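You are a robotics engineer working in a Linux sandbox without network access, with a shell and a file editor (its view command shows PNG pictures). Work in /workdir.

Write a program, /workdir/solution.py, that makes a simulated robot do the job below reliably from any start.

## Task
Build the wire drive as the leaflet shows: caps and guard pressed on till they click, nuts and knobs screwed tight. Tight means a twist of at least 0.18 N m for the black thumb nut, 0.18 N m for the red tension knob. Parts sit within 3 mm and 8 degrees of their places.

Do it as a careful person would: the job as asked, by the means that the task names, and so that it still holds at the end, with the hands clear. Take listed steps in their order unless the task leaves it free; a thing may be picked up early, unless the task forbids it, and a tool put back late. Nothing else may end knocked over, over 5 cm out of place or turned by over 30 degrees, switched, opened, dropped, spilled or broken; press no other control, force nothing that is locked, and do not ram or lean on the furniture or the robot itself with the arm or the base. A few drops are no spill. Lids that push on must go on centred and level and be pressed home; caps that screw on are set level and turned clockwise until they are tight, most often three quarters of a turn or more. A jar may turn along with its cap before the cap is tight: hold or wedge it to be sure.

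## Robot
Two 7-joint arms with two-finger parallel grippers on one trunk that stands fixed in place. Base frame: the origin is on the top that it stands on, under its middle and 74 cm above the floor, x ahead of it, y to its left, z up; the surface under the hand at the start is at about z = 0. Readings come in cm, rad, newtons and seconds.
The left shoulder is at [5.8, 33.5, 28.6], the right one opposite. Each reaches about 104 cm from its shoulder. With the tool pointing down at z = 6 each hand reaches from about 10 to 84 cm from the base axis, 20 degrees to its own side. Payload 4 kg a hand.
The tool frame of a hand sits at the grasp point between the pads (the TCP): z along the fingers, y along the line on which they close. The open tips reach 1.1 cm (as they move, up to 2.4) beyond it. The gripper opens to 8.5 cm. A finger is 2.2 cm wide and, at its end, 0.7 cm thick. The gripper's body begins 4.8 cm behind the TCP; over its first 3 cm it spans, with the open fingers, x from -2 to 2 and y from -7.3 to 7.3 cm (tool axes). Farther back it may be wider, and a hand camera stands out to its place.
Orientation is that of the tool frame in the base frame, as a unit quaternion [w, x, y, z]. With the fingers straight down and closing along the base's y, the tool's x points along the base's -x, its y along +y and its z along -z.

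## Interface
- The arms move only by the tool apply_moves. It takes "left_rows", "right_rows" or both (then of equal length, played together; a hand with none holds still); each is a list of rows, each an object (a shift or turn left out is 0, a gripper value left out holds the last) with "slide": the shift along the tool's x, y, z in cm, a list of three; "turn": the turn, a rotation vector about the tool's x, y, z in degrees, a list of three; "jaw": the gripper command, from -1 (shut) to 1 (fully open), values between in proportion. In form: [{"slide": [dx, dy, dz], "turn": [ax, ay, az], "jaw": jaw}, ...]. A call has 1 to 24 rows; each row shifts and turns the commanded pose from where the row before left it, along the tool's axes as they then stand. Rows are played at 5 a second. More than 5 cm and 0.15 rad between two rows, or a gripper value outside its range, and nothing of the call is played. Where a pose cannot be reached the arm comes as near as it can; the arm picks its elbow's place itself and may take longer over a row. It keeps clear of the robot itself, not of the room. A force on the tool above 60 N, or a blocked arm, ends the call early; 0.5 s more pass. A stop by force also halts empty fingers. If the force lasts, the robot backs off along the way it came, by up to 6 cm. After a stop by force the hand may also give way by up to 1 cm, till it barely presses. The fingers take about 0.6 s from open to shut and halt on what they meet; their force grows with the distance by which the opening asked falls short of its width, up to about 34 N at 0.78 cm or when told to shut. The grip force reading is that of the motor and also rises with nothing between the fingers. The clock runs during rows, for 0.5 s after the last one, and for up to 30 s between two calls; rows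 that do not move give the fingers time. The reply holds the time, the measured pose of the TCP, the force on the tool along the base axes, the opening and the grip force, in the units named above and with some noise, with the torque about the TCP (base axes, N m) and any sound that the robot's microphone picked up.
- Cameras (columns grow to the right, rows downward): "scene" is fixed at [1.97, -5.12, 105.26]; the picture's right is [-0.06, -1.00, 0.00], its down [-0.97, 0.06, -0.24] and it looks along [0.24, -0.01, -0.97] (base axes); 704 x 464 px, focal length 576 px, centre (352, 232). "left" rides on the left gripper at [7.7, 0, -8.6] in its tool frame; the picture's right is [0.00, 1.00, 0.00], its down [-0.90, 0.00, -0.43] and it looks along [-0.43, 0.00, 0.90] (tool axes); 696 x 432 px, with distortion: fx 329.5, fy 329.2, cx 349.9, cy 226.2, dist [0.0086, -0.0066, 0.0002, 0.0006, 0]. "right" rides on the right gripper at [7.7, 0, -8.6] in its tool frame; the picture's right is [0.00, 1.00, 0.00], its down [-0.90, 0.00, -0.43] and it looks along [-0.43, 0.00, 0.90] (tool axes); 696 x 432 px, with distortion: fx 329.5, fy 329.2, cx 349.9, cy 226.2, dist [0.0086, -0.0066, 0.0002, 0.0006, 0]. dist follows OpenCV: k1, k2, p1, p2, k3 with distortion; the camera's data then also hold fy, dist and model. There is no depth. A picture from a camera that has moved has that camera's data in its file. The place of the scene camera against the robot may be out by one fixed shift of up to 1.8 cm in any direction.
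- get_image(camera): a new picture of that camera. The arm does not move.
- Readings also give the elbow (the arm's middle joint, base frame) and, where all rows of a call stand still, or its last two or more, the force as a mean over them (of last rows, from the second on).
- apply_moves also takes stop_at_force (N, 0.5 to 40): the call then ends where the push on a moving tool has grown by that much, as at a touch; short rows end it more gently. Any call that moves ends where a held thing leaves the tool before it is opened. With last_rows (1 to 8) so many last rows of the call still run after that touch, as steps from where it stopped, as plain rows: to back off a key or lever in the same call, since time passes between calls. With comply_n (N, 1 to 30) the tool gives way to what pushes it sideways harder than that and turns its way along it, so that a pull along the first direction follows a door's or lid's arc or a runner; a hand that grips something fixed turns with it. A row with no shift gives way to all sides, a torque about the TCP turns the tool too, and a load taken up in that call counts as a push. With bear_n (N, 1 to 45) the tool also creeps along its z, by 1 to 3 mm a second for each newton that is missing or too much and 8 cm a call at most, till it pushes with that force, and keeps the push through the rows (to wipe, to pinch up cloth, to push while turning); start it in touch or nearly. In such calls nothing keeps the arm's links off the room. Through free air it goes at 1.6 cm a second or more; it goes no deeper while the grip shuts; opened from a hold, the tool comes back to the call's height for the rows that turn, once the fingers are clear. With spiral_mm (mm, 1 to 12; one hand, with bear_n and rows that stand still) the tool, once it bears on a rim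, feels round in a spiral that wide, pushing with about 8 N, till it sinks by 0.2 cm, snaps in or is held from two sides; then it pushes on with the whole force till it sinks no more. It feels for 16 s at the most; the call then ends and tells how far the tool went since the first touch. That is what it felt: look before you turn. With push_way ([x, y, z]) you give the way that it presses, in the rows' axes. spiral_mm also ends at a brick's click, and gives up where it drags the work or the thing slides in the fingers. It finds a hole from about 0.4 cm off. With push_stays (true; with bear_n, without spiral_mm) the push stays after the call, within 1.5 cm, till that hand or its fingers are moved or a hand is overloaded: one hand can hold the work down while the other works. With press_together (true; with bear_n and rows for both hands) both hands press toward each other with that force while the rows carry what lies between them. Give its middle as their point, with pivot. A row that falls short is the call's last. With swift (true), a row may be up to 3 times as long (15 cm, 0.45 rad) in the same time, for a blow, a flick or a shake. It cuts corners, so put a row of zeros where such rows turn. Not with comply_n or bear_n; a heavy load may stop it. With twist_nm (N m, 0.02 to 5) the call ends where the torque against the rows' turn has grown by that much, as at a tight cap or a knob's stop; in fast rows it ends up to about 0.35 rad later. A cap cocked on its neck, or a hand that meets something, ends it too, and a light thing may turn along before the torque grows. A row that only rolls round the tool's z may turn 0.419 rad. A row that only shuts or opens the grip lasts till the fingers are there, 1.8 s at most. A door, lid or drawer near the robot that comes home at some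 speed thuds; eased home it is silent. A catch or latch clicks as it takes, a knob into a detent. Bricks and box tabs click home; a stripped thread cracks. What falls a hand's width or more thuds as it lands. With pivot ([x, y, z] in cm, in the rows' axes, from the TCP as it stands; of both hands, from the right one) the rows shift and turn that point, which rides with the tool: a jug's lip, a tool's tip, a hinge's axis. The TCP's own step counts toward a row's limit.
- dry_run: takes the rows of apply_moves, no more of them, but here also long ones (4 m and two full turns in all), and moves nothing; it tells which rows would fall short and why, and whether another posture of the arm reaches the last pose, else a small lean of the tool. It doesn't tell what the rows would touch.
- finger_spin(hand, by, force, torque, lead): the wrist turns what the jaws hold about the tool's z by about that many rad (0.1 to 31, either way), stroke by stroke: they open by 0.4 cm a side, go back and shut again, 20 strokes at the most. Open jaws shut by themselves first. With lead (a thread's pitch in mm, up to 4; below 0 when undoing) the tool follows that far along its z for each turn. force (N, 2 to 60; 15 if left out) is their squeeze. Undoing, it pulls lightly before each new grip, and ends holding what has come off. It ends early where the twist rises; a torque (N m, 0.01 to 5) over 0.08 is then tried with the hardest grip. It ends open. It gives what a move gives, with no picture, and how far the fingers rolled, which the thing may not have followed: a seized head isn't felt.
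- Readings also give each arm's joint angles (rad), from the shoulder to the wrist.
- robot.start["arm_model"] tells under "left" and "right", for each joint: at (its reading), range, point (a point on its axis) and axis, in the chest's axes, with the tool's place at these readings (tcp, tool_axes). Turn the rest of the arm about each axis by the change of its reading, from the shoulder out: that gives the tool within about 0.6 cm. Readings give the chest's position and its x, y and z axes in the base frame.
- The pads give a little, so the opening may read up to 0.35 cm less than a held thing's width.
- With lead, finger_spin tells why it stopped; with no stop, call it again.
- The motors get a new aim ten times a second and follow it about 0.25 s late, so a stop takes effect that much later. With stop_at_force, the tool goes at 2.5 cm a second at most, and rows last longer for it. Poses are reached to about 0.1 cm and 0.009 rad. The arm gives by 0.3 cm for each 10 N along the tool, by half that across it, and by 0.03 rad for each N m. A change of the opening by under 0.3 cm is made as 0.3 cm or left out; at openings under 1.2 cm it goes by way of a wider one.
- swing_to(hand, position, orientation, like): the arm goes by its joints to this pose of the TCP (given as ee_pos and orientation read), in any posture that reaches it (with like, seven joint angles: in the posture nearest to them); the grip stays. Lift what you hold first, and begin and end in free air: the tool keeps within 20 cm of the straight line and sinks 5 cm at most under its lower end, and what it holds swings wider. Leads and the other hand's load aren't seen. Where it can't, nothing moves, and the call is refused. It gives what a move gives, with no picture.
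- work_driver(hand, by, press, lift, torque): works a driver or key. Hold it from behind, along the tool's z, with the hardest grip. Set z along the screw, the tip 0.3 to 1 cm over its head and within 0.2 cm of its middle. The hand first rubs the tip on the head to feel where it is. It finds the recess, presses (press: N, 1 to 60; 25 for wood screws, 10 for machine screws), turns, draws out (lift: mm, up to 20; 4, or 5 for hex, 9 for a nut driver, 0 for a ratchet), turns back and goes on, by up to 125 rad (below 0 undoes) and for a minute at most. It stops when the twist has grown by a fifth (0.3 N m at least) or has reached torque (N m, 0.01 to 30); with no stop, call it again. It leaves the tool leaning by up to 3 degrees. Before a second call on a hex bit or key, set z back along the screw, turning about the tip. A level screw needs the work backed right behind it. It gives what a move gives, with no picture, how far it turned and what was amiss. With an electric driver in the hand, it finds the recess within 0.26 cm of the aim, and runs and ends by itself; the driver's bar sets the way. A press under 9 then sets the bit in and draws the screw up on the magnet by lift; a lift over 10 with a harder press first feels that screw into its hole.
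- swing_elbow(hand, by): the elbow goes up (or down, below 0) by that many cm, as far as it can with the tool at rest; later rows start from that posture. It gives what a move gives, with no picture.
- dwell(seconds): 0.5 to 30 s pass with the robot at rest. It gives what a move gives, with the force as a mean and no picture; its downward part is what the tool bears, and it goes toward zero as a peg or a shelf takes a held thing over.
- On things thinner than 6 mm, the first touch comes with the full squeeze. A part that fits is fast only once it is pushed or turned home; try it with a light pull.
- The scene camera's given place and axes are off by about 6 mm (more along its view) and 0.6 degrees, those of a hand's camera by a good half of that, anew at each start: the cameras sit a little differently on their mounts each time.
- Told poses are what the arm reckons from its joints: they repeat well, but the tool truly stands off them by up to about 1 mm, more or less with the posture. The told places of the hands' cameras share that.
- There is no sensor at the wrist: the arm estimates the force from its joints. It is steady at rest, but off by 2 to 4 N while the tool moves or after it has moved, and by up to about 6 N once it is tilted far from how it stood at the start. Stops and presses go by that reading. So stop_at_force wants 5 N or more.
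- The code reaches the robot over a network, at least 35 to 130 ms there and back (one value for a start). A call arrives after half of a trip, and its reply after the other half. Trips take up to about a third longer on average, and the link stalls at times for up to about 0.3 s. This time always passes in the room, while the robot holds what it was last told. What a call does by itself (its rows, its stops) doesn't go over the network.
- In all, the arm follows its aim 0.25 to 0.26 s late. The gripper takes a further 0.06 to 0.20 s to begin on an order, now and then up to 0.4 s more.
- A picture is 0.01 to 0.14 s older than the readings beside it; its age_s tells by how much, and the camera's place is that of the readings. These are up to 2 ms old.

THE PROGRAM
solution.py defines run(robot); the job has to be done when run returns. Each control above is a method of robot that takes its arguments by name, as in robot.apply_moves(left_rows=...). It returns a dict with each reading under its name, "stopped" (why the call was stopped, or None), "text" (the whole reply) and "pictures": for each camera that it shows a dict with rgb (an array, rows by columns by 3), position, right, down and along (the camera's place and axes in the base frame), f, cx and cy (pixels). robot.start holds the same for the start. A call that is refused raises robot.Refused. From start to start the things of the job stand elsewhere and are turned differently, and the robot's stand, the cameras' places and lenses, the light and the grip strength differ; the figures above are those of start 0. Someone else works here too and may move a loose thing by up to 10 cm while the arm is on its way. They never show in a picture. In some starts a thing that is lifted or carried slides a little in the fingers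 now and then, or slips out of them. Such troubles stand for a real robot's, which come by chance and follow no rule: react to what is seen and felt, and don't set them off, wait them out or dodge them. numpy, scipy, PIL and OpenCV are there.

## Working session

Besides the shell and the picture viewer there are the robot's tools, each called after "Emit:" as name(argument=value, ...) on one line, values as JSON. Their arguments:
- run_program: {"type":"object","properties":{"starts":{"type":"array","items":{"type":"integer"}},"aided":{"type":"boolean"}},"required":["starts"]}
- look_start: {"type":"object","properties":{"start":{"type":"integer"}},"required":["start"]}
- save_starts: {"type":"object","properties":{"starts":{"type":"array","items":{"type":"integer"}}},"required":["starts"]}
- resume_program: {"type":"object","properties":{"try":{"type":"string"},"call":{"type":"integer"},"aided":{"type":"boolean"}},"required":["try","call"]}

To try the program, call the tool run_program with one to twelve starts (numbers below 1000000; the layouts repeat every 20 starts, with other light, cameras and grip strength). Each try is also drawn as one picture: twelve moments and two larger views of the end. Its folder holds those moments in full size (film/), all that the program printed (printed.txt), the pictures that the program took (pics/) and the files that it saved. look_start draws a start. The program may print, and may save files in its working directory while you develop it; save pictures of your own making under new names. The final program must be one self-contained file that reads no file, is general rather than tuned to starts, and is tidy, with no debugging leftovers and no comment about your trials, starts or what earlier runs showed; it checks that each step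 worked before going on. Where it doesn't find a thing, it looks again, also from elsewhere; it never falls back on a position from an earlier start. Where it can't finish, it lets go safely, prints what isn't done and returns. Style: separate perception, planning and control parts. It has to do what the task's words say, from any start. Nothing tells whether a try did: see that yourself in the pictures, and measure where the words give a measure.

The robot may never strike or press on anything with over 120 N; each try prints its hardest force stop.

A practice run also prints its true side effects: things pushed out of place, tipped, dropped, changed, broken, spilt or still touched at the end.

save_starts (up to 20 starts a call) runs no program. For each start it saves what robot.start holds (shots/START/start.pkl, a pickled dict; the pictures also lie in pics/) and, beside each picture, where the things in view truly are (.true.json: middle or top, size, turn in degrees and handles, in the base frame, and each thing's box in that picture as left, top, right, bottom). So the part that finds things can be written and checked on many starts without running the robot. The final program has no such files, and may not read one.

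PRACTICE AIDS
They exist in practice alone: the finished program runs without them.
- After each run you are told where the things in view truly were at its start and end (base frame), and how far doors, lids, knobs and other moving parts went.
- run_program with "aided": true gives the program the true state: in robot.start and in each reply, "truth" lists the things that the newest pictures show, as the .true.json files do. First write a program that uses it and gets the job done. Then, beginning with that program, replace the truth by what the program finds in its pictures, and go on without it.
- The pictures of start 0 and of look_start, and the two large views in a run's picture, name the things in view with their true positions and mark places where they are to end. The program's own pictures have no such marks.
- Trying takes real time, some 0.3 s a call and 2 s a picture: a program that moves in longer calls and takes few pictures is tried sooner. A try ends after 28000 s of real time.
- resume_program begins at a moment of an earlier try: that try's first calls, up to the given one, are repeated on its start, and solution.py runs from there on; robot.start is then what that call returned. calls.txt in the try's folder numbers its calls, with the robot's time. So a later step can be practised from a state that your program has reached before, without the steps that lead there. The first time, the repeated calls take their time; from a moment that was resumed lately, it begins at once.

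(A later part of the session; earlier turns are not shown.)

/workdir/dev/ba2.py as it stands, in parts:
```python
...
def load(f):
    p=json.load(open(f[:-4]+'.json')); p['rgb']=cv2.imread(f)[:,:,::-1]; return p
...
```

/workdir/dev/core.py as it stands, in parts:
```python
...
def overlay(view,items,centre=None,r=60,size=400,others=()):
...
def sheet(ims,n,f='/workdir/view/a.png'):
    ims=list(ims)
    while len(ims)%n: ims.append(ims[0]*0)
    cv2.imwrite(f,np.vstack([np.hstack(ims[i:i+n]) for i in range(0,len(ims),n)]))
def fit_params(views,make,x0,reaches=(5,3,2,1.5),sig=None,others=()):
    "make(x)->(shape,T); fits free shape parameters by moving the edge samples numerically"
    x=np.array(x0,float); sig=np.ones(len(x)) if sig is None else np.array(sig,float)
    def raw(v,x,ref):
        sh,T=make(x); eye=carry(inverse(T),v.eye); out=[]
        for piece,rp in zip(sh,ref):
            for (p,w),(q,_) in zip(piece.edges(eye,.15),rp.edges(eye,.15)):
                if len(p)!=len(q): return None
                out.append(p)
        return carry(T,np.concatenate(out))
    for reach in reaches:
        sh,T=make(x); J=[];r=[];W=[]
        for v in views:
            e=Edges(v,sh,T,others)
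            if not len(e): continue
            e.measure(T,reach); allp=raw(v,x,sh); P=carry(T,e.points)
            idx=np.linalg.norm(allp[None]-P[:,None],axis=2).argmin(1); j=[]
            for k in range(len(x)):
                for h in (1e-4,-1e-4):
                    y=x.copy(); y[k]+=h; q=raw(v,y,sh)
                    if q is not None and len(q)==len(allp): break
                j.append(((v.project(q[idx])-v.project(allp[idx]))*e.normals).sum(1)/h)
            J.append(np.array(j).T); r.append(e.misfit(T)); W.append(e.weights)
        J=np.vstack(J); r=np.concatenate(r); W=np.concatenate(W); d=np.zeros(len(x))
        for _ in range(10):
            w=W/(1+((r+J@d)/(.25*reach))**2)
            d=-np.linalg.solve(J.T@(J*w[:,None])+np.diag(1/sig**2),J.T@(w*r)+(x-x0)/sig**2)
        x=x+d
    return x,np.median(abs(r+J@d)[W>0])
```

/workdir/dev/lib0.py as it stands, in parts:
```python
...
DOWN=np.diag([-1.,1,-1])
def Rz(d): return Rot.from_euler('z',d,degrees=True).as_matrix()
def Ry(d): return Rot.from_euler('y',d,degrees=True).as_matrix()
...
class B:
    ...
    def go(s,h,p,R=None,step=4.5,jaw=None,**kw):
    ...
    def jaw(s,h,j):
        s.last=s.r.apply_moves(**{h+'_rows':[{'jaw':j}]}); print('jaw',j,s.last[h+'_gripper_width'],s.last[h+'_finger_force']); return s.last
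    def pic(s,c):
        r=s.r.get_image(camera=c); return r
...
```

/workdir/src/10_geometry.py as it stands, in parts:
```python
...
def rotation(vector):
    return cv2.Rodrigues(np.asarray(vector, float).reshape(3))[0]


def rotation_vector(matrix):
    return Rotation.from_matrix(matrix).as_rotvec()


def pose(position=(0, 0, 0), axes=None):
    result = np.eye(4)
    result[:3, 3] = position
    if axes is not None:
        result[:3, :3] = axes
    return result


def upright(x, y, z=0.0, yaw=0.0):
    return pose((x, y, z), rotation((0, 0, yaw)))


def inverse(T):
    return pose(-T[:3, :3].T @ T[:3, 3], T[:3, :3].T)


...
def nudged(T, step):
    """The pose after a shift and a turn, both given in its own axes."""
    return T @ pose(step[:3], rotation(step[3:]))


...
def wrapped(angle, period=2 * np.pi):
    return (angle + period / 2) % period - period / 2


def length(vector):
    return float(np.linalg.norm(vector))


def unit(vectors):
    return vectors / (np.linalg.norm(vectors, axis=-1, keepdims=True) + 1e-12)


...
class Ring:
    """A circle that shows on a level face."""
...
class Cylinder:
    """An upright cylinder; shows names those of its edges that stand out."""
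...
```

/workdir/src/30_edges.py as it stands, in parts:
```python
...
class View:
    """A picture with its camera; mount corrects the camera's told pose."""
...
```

View /workdir/view/a.png

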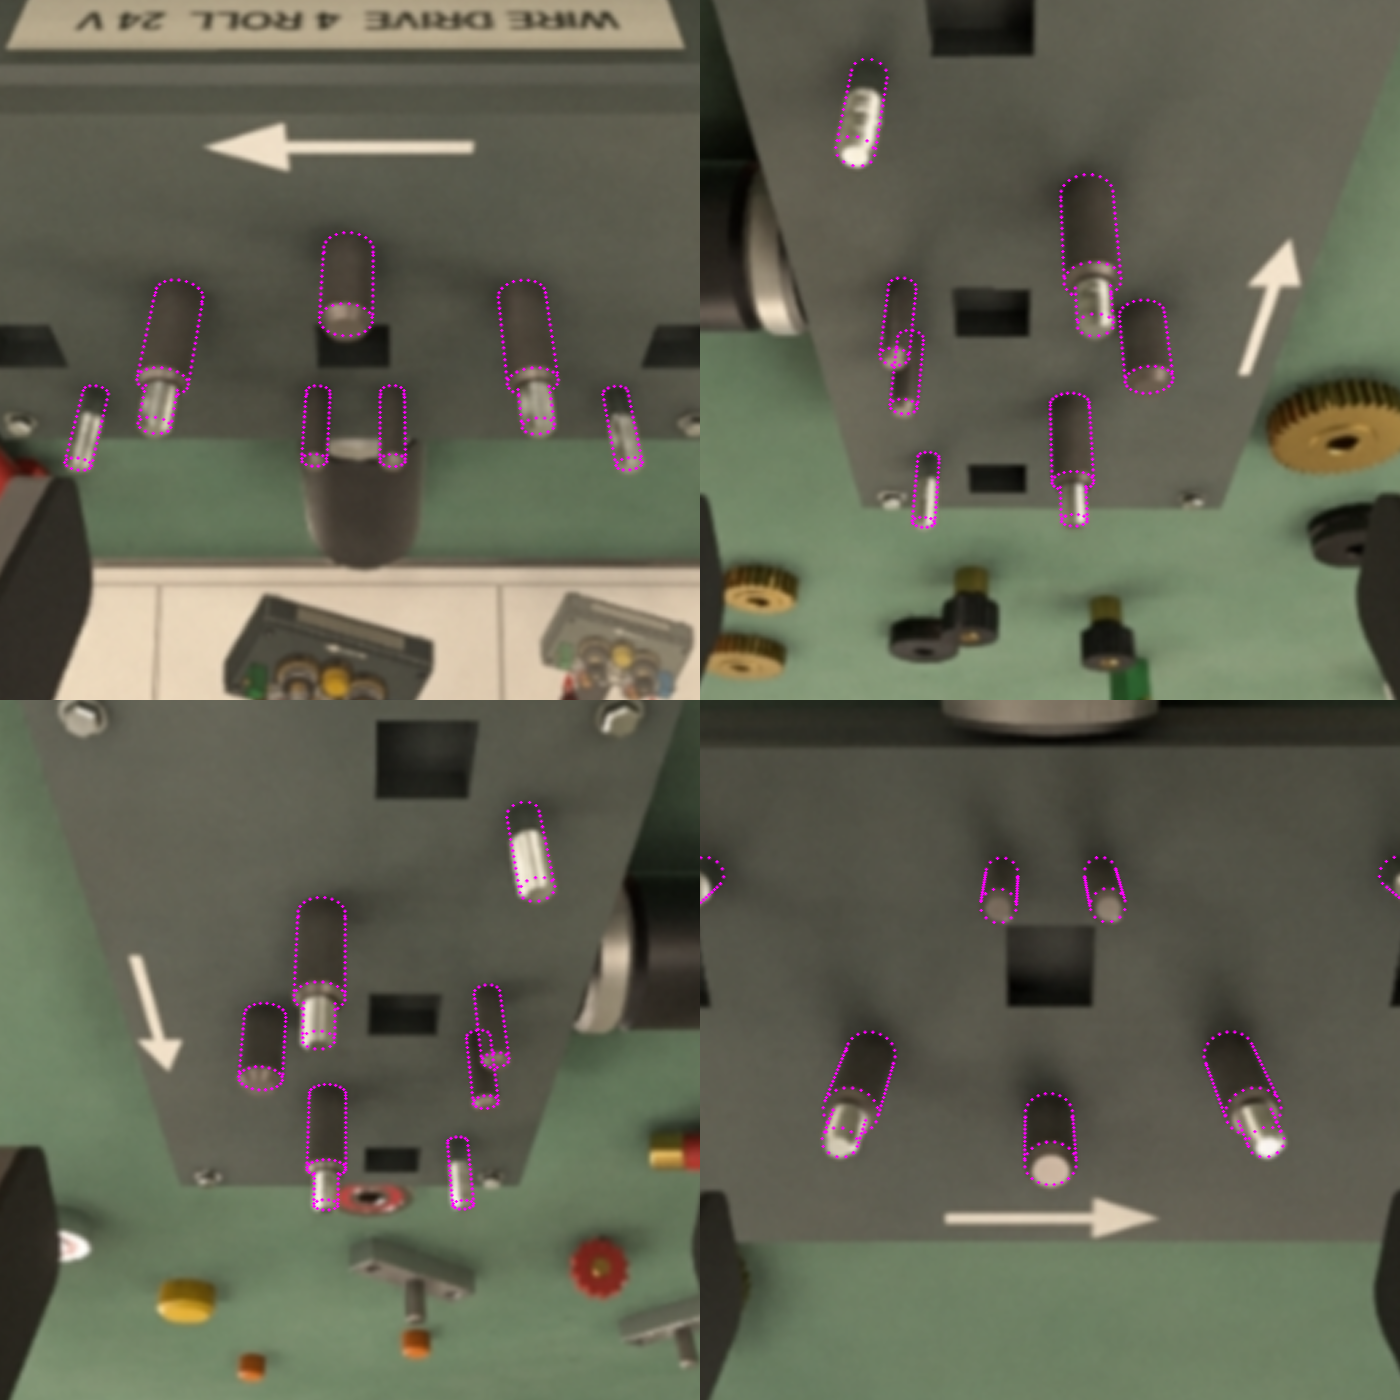

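```bash
cd /workdir; cat > dev/parts.py <<'EOF'
exec(open('/workdir/dev/core.py').read())
P,corr,dv,pics=pickle.load(open('dev/ba2.pkl','rb'))
L=pickle.load(open('runs/003_start0/log.pkl','rb'))
def views(n,c=corr): return [View(e['pic'],c) for e in L if e['name']==n]
out=[]
def do(name,mk,x0,sig=None,V=None,r=55,show=(0,1),reaches=(5,4,3,2,2,1.5,1.5)):
    V=V or views(name)
    x,m=fit_params(V,mk,x0,reaches=reaches,sig=sig or [.1]*len(x0)); print(name,x,round(m,2))
    for i in show: out.append(overlay(V[i],[mk(x)],r=r,size=350))
    return x
do('arm',lambda x:([Box(x[3],x[4],0,x[5]),Cylinder(x[6],x[5],x[7],x[8],0),Ring(x[9],x[5],2.7),Ring(x[9],x[5],-2.7)],upright(x[0],x[1],0,x[2])),[34.8,-32.9,np.radians(140),3.5,.9,1.2,.5,3,0,.34],r=85)
do('proll',lambda x:([Cylinder(x[2],0,x[3]),Ring(x[4],x[3]),Ring(x[5],x[3]),Ring(x[6],x[3])],upright(x[0],x[1])),[32.5,-23.3,1.85,1.15,1.38,.88,.55],r=50)
do('guard',lambda x:([Cylinder(x[2],0,x[3]),Ring(x[4],x[5])],upright(x[0],x[1])),[22.9,-37.3,1.5,1.2,1.25,1.4],r=45)
do('cap',lambda x:([Cylinder(x[2],0,x[3]),Ring(x[4],x[5])],upright(x[0],x[1])),[25.4,-50.1,.85,1.05,.7,1.2],r=30,show=(0,2))
def knob(x):
    T=upright(x[0],x[1],x[2],x[3])@pose(axes=rotation((0,x[4],0)))@pose((0,0,-2.1))
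    return [Cylinder(x[5],0,x[6]),Cylinder(x[7],x[6],x[8],shows='sides'),Cylinder(x[9],x[8],x[10])],T
do('knob',knob,[43.6,-32,1.05,np.radians(96),np.radians(79),.65,1.2,.65,2.7,1.2,4.2],show=(0,1,2),r=60,reaches=(8,6,5,4,3,2,2,1.5))
# fingers
L4=pickle.load(open('runs/004_start0/log.pkl','rb'))
for i in (6,10,11,12,13,14):
    e=L4[i]; v=View(e['pic'],corr); rd=e['read']; q=rd['right_orientation']
    T=pose(rd['right_ee_pos'],Rotation.from_quat(q[1:]+q[:1]).as_matrix()); w=rd['right_gripper_width']
    tip=1.07+np.sqrt(5.67**2-(w/2-.55)**2)-4.3
    mk=lambda x:([Box(x[0],x[1],x[2],x[3],x[6],x[5]+s*(x[4]+x[1])) for s in (-1,1)],T)
    x,m=fit_params([v],mk,[1.1,.35,tip-3.75,tip,w/2,0,0],sig=[.003,.05,.1,.1,.1,.1,.003],reaches=(4,3,2,2,1.5)); print(w,round(tip,2),x,m, 'cam in tool',(inverse(T)@v.told)[:3,3])
    if i==12: out.append(overlay(v,[mk(x)],r=110,size=350))
sheet(out,4)
print((inverse(T)@v.told))
EOF
python3 dev/parts.py
```

```text
Traceback (most recent call last):
  File "/workdir/dev/parts.py", line 11, in <module>
    do('arm',lambda x:([Box(x[3],x[4],0,x[5]),Cylinder(x[6],x[5],x[7],x[8],0),Ring(x[9],x[5],2.7),Ring(x[9],x[5],-2.7)],upright(x[0],x[1],0,x[2])),[34.8,-32.9,np.radians(140),3.5,.9,1.2,.5,3,0,.34],r=85)
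    ~~^^^^^^^^^^^^^^^^^^^^^^^^^^^^^^^^^^^^^^^^^^^^^^^^^^^^^^^^^^^^^^^^^^^^^^^^^^^^^^^^^^^^^^^^^^^^^^^^^^^^^^^^^^^^^^^^^^^^^^^^^^^^^^^^^^^^^^^^^^^^^^^^^^^^^^^^^^^^^^^^^^^^^^^^^^^^^^^^^^^^^^^^^^^^^^^^^^^^^
  File "/workdir/dev/parts.py", line 8, in do
    x,m=fit_params(V,mk,x0,reaches=reaches,sig=sig or [.1]*len(x0)); print(name,x,round(m,2))
        ~~~~~~~~~~^^^^^^^^^^^^^^^^^^^^^^^^^^^^^^^^^^^^^^^^^^^^^^^^^
  File "<string>", line 43, in fit_params
TypeError: 'NoneType' object is not subscriptable
```

View /workdir/view/a.png

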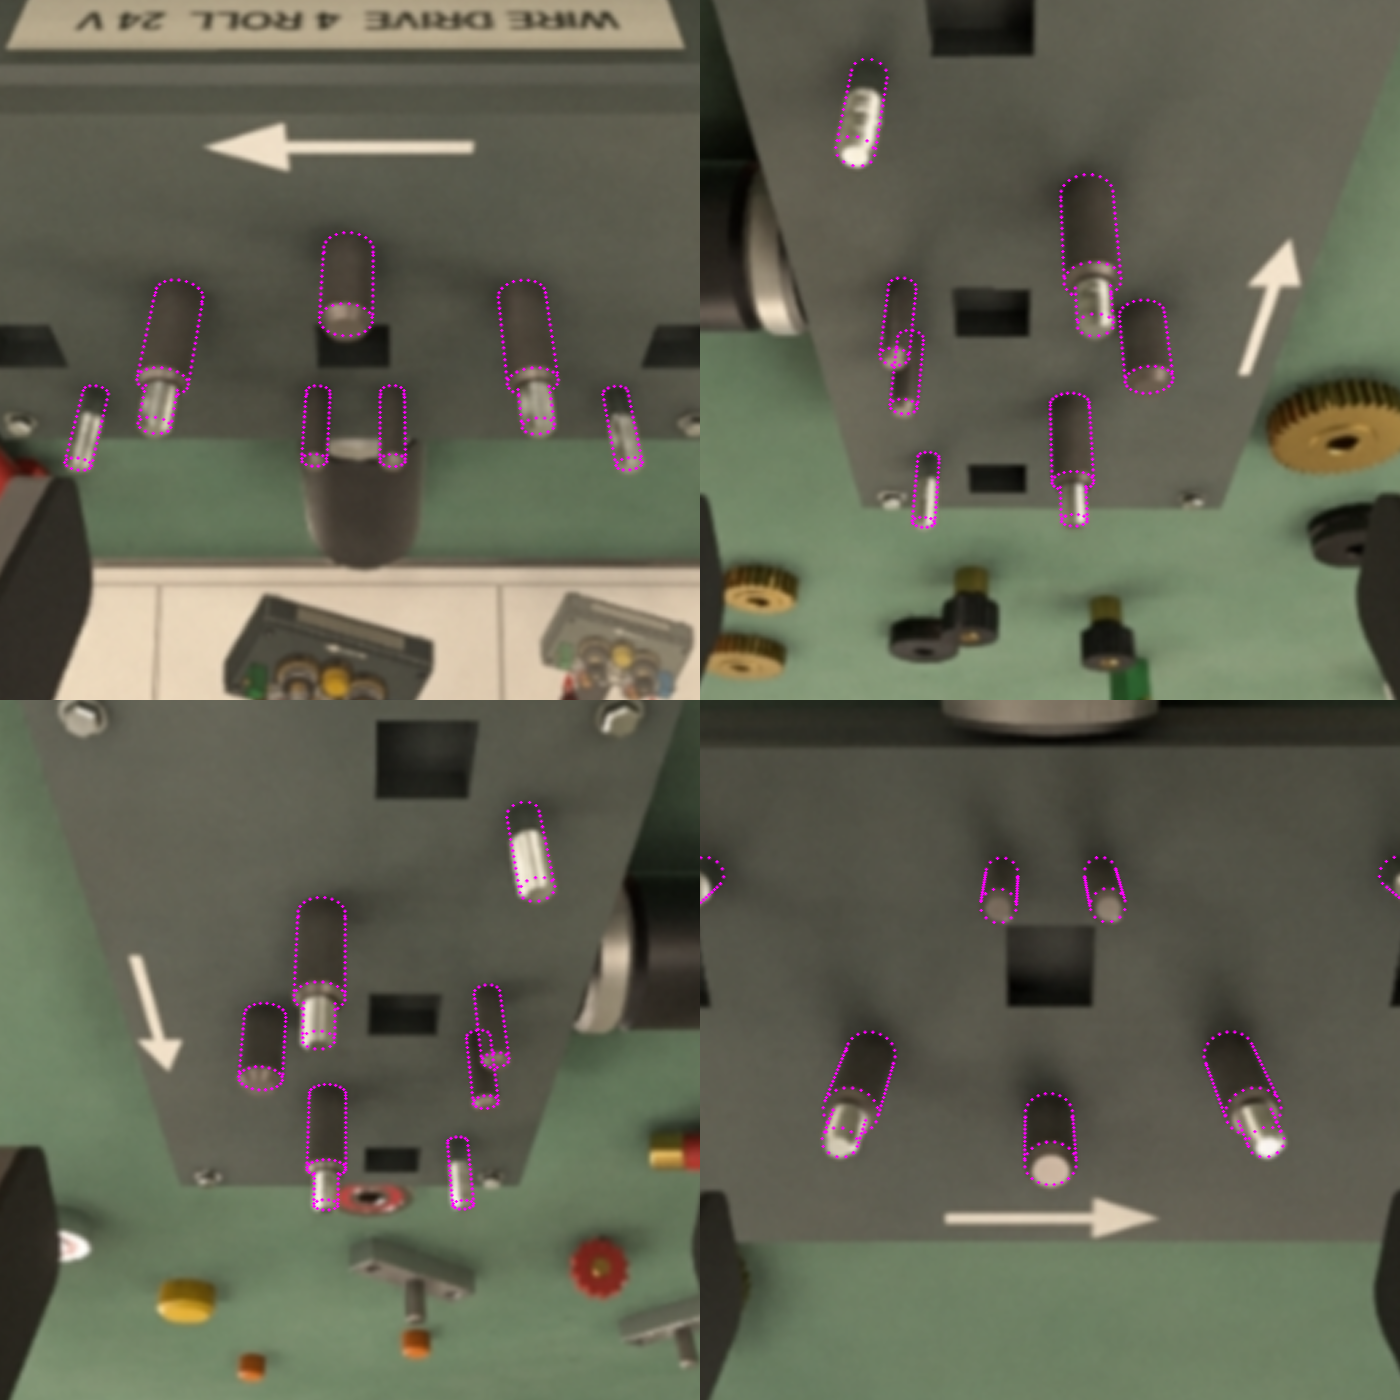

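```bash
cd /workdir; sed -i 's/x=np.array(x0,float); sig=/x=np.array(x0,float)+np.random.default_rng(0).uniform(.001,.004,len(x0)); sig=/' dev/core.py; python3 dev/parts.py 2>&1 | tail -20 | cut -c1-200
```

```text
arm [ 34.808 -32.931   2.441   3.501   0.901   1.132   0.499   2.944  -0.009   0.352] 0.25
proll [ 32.462 -23.293   1.801   1.11    1.392   0.859   0.577] 0.36
guard [ 22.916 -37.27    1.504   1.062   1.198   1.371] 0.17
cap [ 25.312 -50.078   0.851   1.028   0.705   1.203] 0.2
knob [ 43.591 -31.945   1.053   1.712   1.375   0.694   1.16    0.702   2.789   1.29    4.173] 0.37
8.53 1.05 [ 1.099  0.326 -2.626  1.105  4.244  0.012 -0.   ] 0.16942748700688962 cam in tool [ 7.624  0.015 -8.59 ]
6.44 1.77 [ 1.1    0.332 -1.894  1.848  3.224 -0.01   0.   ] 0.12911952557594614 cam in tool [ 7.71  -0.038 -8.58 ]
4.24 2.22 [ 1.1    0.332 -1.469  2.263  2.119 -0.011  0.   ] 0.13118602818174652 cam in tool [ 7.7   -0.038 -8.58 ]
3.04 2.36 [ 1.1    0.336 -1.259  2.452  1.531 -0.013  0.   ] 0.15494553032691893 cam in tool [ 7.77  -0.038 -8.57 ]
1.72 2.43 [ 1.1    0.336 -1.199  2.344  0.872 -0.015 -0.   ] 0.14187184986613743 cam in tool [ 7.76  -0.038 -8.57 ]
0.0 2.41 [ 1.1    0.32  -1.232  2.223 -0.     0.045 -0.   ] 0.11593343194991683 cam in tool [ 7.76  -0.038 -8.57 ]
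[[ 0.001 -0.902 -0.431  7.76 ]
 [ 1.     0.     0.001 -0.038]
 [-0.001 -0.431  0.902 -8.57 ]
 [ 0.     0.     0.     1.   ]]
```

View /workdir/view/a.png

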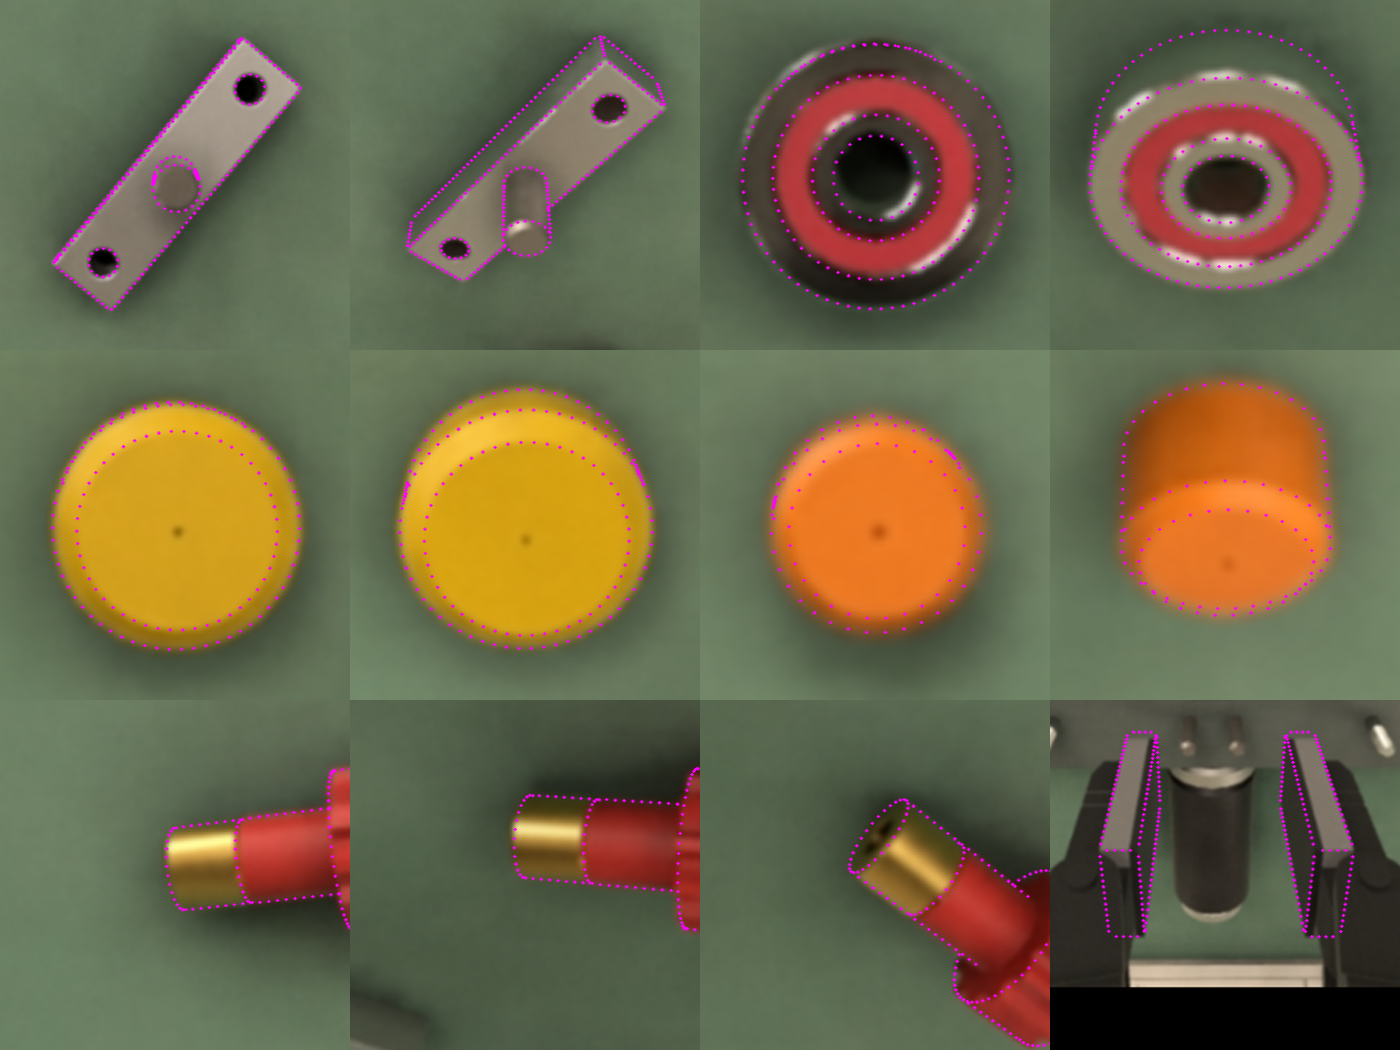

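```bash
cd /workdir
cat dev/lib0.py > solution.py; cat >> solution.py <<'EOF'
def run(robot):
    b=B(robot)
    log=[]
    b.go('left',[40,25,25],DOWN)
    b.go('right',[40,-10,30],Rz(-90)@DOWN)
    b.go('right',[31.6,-6,14],Rz(-150)@DOWN)
    rng=np.random.default_rng(0)
    def do(tag,rows,**k):
        b.last=robot.apply_moves(right_rows=rows,**k); p,R=b.pose('right')
        log.append((tag,rows,p,R,b.last['right_joint angles'],b.last['right_contact_force']))
    do('init',[{}])
    for i in range(14): do('x',[{'slide':[.02,0,0]}])
    for i in range(14): do('x',[{'slide':[-.02,0,0]}])
    for i in range(12):
        d=[float(v) for v in rng.uniform(-.1,.1,2)]
        do('hop',[{'slide':[d[0],d[1],-1]},{'slide':[0,0,1]}])
    for i in range(10): do('down',[{'slide':[0,0,.15]}]*2,stop_at_force=8)
    do('up',[{'slide':[0,0,-3]}])
    for i in range(10):
        d=[float(v) for v in rng.uniform(-.1,.1,2)]
        do('spin',[{'slide':[d[0],d[1],0],'turn':[0,0,3]},{'turn':[0,0,-3]}])
    b.go('right',[40,-5,20],Rz(-90)@DOWN)
    pics=[]
    b.go('left',[40,16,22],DOWN)
    b.go('left',[44,10,20],Rz(90)@Ry(-30)@DOWN)
    b.go('right',[40,-5,14],Rz(-90)@DOWN)
    for j in (1,-.1,-.6):
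        b.jaw('right',j); pics.append((b.pic('left')['pictures']['left'],b.pose('right'),b.last['right_gripper_width']))
    b.go('right',[40,-5,14],Rz(-170)@DOWN)
    pics.append((b.pic('left')['pictures']['left'],b.pose('right'),b.last['right_gripper_width']))
    pickle.dump((log,pics),open('log.pkl','wb'))
EOF
cat > dev/v5.py <<'EOF'
exec(open('/workdir/dev/core.py').read())
log,pics=pickle.load(open('runs/005_start0/log.pkl','rb'))
T=pose(log[0][2],log[0][3]); out={}
for tag,rows,p,R,q,F in log:
    for r in rows: T=nudged(T,np.r_[r.get('slide',[0,0,0]),np.radians(r.get('turn',[0,0,0]))])
    e=inverse(T)@pose(p,R); out.setdefault(tag,[]).append(np.r_[e[:3,3]*100,np.degrees(rotation_vector(e[:3,:3]))*10])
for k,v in out.items():
    print(k); print(np.round(np.array(v).T).astype(int))
sheet([p[0]['rgb'][:,:,::-1] for p in pics],2)
EOF
```

```text
(no output)
```

Emit:
run_program(starts=[0])

```text
start 0: the program ran to its end; ended at 77 s after 77 calls; force stops 1, the hardest at 60 N; side effects: none; picture: runs/005_start0/film.png
truly, at the start (base frame, cm): small gear middle [44.3, 19.1, 0.6], turned -116.0 degrees; blue wire guide middle [50.3, 11.9, 2.0], turned -156.0 degrees; white wire guide middle [57.4, 14.9, 2.0], turned -29.0 degrees; green wire guide middle [26.0, 30.8, 2.0], turned 59.0 degrees; large gear middle [47.4, 28.6, 0.6], turned 13.0 degrees; grooved feed roll middle [18.4, 13.3, 0.6], turned 170.0 degrees; pressure arm middle [34.8, -32.9, 1.6], turned 140.0 degrees; pressure roll middle [18.0, -28.2, 0.6], turned 27.0 degrees; large gear middle [21.3, 4.9, 0.6], turned -155.0 degrees; grooved feed roll middle [37.2, 25.9, 0.6], turned -100.0 degrees; pressure arm middle [50.2, -40.2, 1.6], turned -129.0 degrees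; pressure roll middle [32.5, -23.3, 0.6], turned -129.0 degrees; gear guard middle [22.9, -37.3, 0.7], turned 101.0 degrees; black thumb nut middle [28.0, 22.0, 1.5], turned -6.0 degrees; axle cap middle [25.4, -50.1, 0.6], turned -65.0 degrees; red tension knob middle [43.6, -32.0, 1.1], turned -82.0 degrees
truly, at the end (base frame, cm): small gear middle [44.3, 19.1, 0.6], turned -116.0 degrees; blue wire guide middle [50.3, 11.9, 2.0], turned -156.0 degrees; white wire guide middle [57.4, 14.9, 2.0], turned -29.0 degrees; green wire guide middle [26.0, 30.8, 2.0], turned 59.0 degrees; large gear middle [47.4, 28.6, 0.6], turned 13.0 degrees; grooved feed roll middle [18.4, 13.3, 0.6], turned 170.0 degrees; pressure arm middle [34.8, -32.9, 1.6], turned 140.0 degrees; pressure roll middle [18.0, -28.2, 0.6], turned 27.0 degrees; large gear middle [21.3, 4.9, 0.6], turned -155.0 degrees; grooved feed roll middle [37.2, 25.9, 0.6], turned -100.0 degrees; pressure arm middle [50.2, -40.2, 1.6], turned -129.0 degrees; pressure roll middle [32.5, -23.3, 0.6], turned -129.0 degrees; gear guard middle [22.9, -37.3, 0.7], turned 101.0 degrees; black thumb nut middle [28.0, 22.0, 1.5], turned -6.0 degrees; red tension knob middle [43.6, -32.0, 1.1], turned -82.0 degrees; black thumb nut middle [34.4, 18.5, 1.5], turned -113.0 degrees
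left go [40 25 25] err [-0.05 -0.01 -0.05] [ 0.   -0.23  0.  ] F [1.1, -0.6, -2.9] t 1.2
right go [ 40 -10  30] err [ 0.04 -0.02 -0.04] [-0.32 -0.   -0.32] F [2.3, 0.6, -1.7] t 4.2
right go [31.6 -6.  14. ] err [-0.06 -0.07 -0.04] [ 0.22  0.06 -0.09] F [-0.2, 0.0, -1.2] t 6.4
right go [40 -5 20] err [ 0.09 -0.02  0.  ] [-0.    0.16  0.16] F [0.4, 0.2, -0.8] t 65.3
left go [40 16 22] err [-0.07 -0.01 -0.02] [0.11 0.11 0.11] F [1.5, 0.6, -0.3] t 66.5
left go [44 10 20] err [-1.83  2.92  0.87] [-11.15  10.95 -41.82] F [0.1, 2.5, -3.2] t 68.9
right go [40 -5 14] err [0.52 0.49 2.24] [ 5.51 -1.62  0.41] F [-3.4, -10.1, 38.6] t 69.9
jaw 1 8.53 0.1
jaw -0.1 3.84 0.1
jaw -0.6 1.64 0.1
stopped stopped in row 5 (right hand): the force on the tool passed its limit at 60 N (the readings are from after the stop) (hand on the other arm); the commanded pose is now the measured one
right go [40 -5 14] err [-0.4   0.58  1.72] [ 3.54 -7.3  60.47] F [1.1, -1.1, -1.1] t 76.6
```

```bash
cd /workdir; python3 dev/v5.py
```

```text
init
[[0]
 [0]
 [0]
 [0]
 [0]
 [0]]
x
[[  4   2   7   2   2   0  -2  -4   2   1  -2  -4   5   8   9  11   4   6   8  10  12   4   1   4   5   7   1   4]
 [-10 -10  -2  -2  -2  -2  -2  -2  -5  -4  -5  -5  -1  -7  -6  -6  -6  -6  -6  -6  -6 -12  -1  -1  -2  -2  -7  -7]
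 [  1   1  -2  -1  -2  -2  -2  -2  -2  -3  -3  -3  -4  -1   1   0   1   3   2   2   2   1   1   0   0   0   3   2]
 [  0   0   0   0   0   0   0   0   0   0   0   0   0   0   0   0   0   0   0   0   0   0   0   0   0   0   0   0]
 [  0   0   0   0   0   0   0   0   0   0   0   0   0   0   0   0   0   0   0   0   0   0   0   0   0   0   0   0]
 [ -1   0   0   0   0   0   0   0   0   0   0   0  -1   0  -1   0   0  -1   0   0   0  -1  -1   0   0   0   0   0]]
hop
[[  2   4   2   1   4  -1   2   7   4  -3   0   5]
 [ -4  -9  -8 -10 -10  -2  -6  -7  -5  -5  -8  -4]
 [ -1  -5   1   3   0   1   2  -5  -4  -1   0  -1]
 [  0   0   0   0   0   0   0   0   0   0   0   0]
 [ -1   0   0  -1   0  -1  -1   0   0  -1  -1   0]
 [  0  -1   0  -1   0  -1  -1  -1  -1  -1  -1  -1]]
down
[[ 2  4  3  3 10  6  7  8  5  6]
 [-1 -2 -1 -1 -4 -3 -1 -3 -3 -2]
 [-4  3 -1 -5 -3  1 -3  2  4 -2]
 [ 0  0  0  0  0  0  0  0  0  0]
 [ 0  0  0  0  0  0  0  0  0  0]
 [-1 -1 -1 -1 -1 -1 -1  0  0  0]]
up
[[ 3]
 [-2]
 [-3]
 [ 0]
 [ 1]
 [ 0]]
spin
[[ 3 10  5  1  3 10  5  6  6  9]
 [-2 -3 -8 -4 -9 -5 -8 -7  1 -9]
 [-1  0  2  3  2  0  2 -3  1  1]
 [ 0  0  0  0 -2 -1  0 -1 -1 -1]
 [ 0  0  0  0  3 -1 -1  1  1  1]
 [ 0  1 -1  0 -1  1  0  0  0  0]]
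```

```bash
cd /workdir; python3 - <<'EOF'
import cv2,numpy as np
a=cv2.imread('view/a.png'); cv2.imwrite('view/a.png',cv2.resize(a,None,fx=.7,fy=.7,interpolation=cv2.INTER_AREA))
EOF
```

```text
(no output)
```

View /workdir/view/a.png

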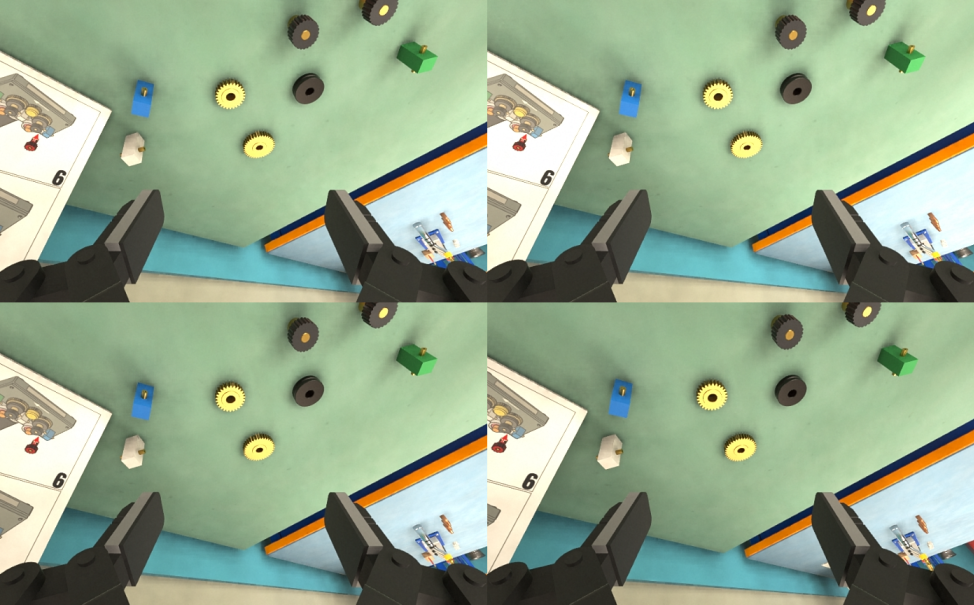

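```bash
cd /workdir; cat > src/50_reach.py <<'EOF'

# ----------------------------------------------------------------------------
# Planning
# ----------------------------------------------------------------------------

WRIST = 30.95                   # from the TCP back to the wrist's middle
REACH = (26.5, 71.0)            # usable distances from shoulder to wrist
ROLL_LIMIT = np.radians(130)    # usable roll either side of the arm's plane


def tool_axes(heading, lean=0.0, bank=0.0):
    """Fingers down, with the camera toward heading; a lean raises the camera."""
    level = rotation((0, 0, heading)) @ np.diag([1.0, -1.0, -1.0])
    return level @ rotation((0, lean, 0)) @ rotation((bank, 0, 0))


def tool_pose(position, heading, lean=0.0):
    return pose(position, tool_axes(heading, lean))


def heading_of(T):
    return np.arctan2(T[0, 1], -T[1, 1])


class Arm:
    """What one arm can reach, and the ways along which it gets there."""

    def __init__(self, name, start):
        model = start["arm_model"][name]
        self.name = name
        self.side = 1 if name == "left" else -1
        self.shoulder = np.array(start["chest position"]) + model["point"][0]
        self.shoulder[2] = start["chest position"][2] + model["point"][1][2]

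    def to_wrist(self, T):
        return T[:3, 3] - WRIST * T[:3, 2] - self.shoulder

    def bearing(self, T):
        way = self.to_wrist(T)
        return np.arctan2(way[1], way[0])

    def roll(self, T):
        return wrapped(heading_of(T) - self.bearing(T))

    def reaches(self, T):
        return (REACH[0] <= length(self.to_wrist(T)) <= REACH[1]
                and abs(self.roll(T)) <= ROLL_LIMIT)

    def route(self, start, goal, last_joint, step=4.0, turn=0.13):
        """Poses from start to goal that keep off the arm's inner limit and its wrist's stop."""
        roll = -self.side * last_joint
        roll += wrapped(self.roll(start) - roll)
        spin = wrapped(heading_of(goal) - heading_of(start))
        if abs(spin) > 0.5:
            swept = self.roll(goal) - roll + wrapped(self.bearing(goal) - self.bearing(start))
            spin = swept + wrapped(spin - swept)
        lean = rotation_vector(start[:3, :3].T @ rotation((0, 0, -spin)) @ goal[:3, :3])
        shift = goal[:3, 3] - start[:3, 3]
        count = int(np.ceil(max(length(shift) / step, np.hypot(spin, length(lean)) / turn, 1)))
        poses = []
        for share in np.arange(1, count) / count:
            T = pose(start[:3, 3] + share * shift,
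                     rotation((0, 0, share * spin)) @ start[:3, :3] @ rotation(share * lean))
            way = self.to_wrist(T)
            needed = np.sqrt(max(REACH[0] ** 2 - way[2] ** 2, 0)) - length(way[:2])
            T[:2, 3] += max(needed, 0) * unit(way[:2])
            poses.append(T)
        return poses + [goal]

EOF
cat > src/60_hand.py <<'EOF'

# ----------------------------------------------------------------------------
# Control
# ----------------------------------------------------------------------------

FULL_OPENING = 8.53


class Trouble(Exception):
    """A step did not work."""


class Link:
    """Calls the robot and keeps its latest readings."""

    def __init__(self, robot):
        self.robot = robot
        self.readings = robot.start

    def call(self, name, **arguments):
        try:
            self.readings = getattr(self.robot, name)(**arguments)
        except self.robot.Refused as refusal:
            raise Trouble(f"{name} was refused: {refusal}") from refusal
        return self.readings

    def picture(self, camera):
        return self.robot.get_image(camera=camera)["pictures"][camera]


class Hand:
    """Moves one arm and its gripper; aim is the pose last commanded."""

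    def __init__(self, link, name):
        self.link = link
        self.name = name
        self.arm = Arm(name, link.robot.start)
        self.aim = self.pose
        self.mount = np.zeros(6)

    def reading(self, name):
        return self.link.readings[f"{self.name}_{name}"]

    @property
    def pose(self):
        w, x, y, z = self.reading("orientation")
        return pose(self.reading("ee_pos"), Rotation.from_quat([x, y, z, w]).as_matrix())

    @property
    def opening(self):
        return self.reading("gripper_width")

    def rows_through(self, poses):
        rows = []
        for T in poses:
            step = inverse(self.aim) @ T
            turn = rotation_vector(step[:3, :3])
            count = int(np.ceil(max(length(step[:3, 3]) / 4.9, length(turn) / 0.148, 1)))
            for k in range(count):
                slide = rotation(-turn * k / count) @ step[:3, 3] / count
                rows.append({"slide": slide.tolist(), "turn": np.degrees(turn / count).tolist()})
            self.aim = T
        return rows

    def play(self, rows, **options):
        """Plays rows; returns why they were stopped, or None."""
        for first in range(0, len(rows), 24):
            reply = self.link.call("apply_moves", **{f"{self.name}_rows": rows[first:first + 24]},
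                                   **options)
            if reply["stopped"]:
                self.aim = self.pose
                return reply["stopped"]
        return None

    def route(self, *goals):
        poses = [self.aim]
        last_joint = self.reading("joint angles")[6]
        for goal in goals:
            leg = self.arm.route(poses[-1], goal, last_joint)
            for before, after in zip(poses[-1:] + leg, leg):
                last_joint -= self.arm.side * wrapped(self.arm.roll(after) - self.arm.roll(before))
            poses += leg
        return poses[1:]

    def arrived(self):
        miss = inverse(self.aim) @ self.pose
        return length(miss[:3, 3]) < 0.5 and length(rotation_vector(miss[:3, :3])) < 0.04

    def move(self, *goals, opening=None):
        """Moves through free air by way of the goals."""
        rows = self.rows_through(self.route(*goals))
        if opening is not None:
            rows[0]["jaw"] = jaw_for(opening)
        stop = self.play(rows)
        if stop or not self.arrived():
            self.aim = self.pose
            raise Trouble(f"the {self.name} hand did not arrive ({stop or 'out of reach'})")

    def set_opening(self, opening):
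        self.play([{"jaw": jaw_for(opening)}])

    def look(self):
        return View(self.link.picture(self.name), self.mount)


def jaw_for(opening):
    return float(np.clip(2 * opening / FULL_OPENING - 1, -1, 1))


def move_together(hands, goals):
    """Moves both hands at once, each on its own side."""
    plans = [hand.rows_through(hand.route(goal)) for hand, goal in zip(hands, goals)]
    count = max(len(rows) for rows in plans)
    plans = [rows + [{}] * (count - len(rows)) for rows in plans]
    for first in range(0, count, 24):
        rows = {f"{hand.name}_rows": plan[first:first + 24] for hand, plan in zip(hands, plans)}
        if hands[0].link.call("apply_moves", **rows)["stopped"]:
            break
    for hand, goal in zip(hands, goals):
        if not hand.arrived():
            hand.aim = hand.pose
            hand.move(goal)

EOF
cat > dev/mk.sh <<'EOF'
#!/bin/bash
# usage: mk.sh [extra dev files...]
cd /workdir; cat src/*.py "$@" > solution.py; python3 -c "import ast;ast.parse(open('solution.py').read())"
EOF
chmod +x dev/mk.sh
cat > dev/t_survey.py <<'EOF'
import pickle
def run(robot):
    link=Link(robot); hands=[Hand(link,n) for n in ('left','right')]; log=[]
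    def snap(h,tag): log.append((tag,h.name,link.picture(h.name),h.pose,h.opening,h.reading('joint angles')))
    for x,y in ((26,30),(50,22),(44,46)):
        move_together(hands,[tool_pose((x,y*h.arm.side,34),0) for h in hands])
        for h in hands: snap(h,'survey')
    L,R=hands
    R.move(tool_pose((50,0,26),0,np.radians(55))); snap(R,'leaflet')
    if abs(robot.start['left_ee_pos'][0]-48.59)<.02:
        R.move(tool_pose((40,0,20),np.radians(90)),tool_pose((42,5,6),np.radians(90)))
        L.move(tool_pose((42,26,20),np.radians(90),np.radians(-35)),tool_pose((42,22,12),np.radians(90),np.radians(-35)))
        for w in (8.5,3.7,1.6):
            R.set_opening(w); snap(L,'finger'); log.append(('other',R.pose,R.opening))
        L.move(tool_pose((42,30,16),np.radians(90),np.radians(-35)))
        R.move(tool_pose((42,5,7),np.radians(0)))
        snap(L,'finger'); log.append(('other',R.pose,R.opening))
    pickle.dump(log,open('log.pkl','wb'))
EOF
dev/mk.sh dev/t_survey.py
```

```text
(no output)
```

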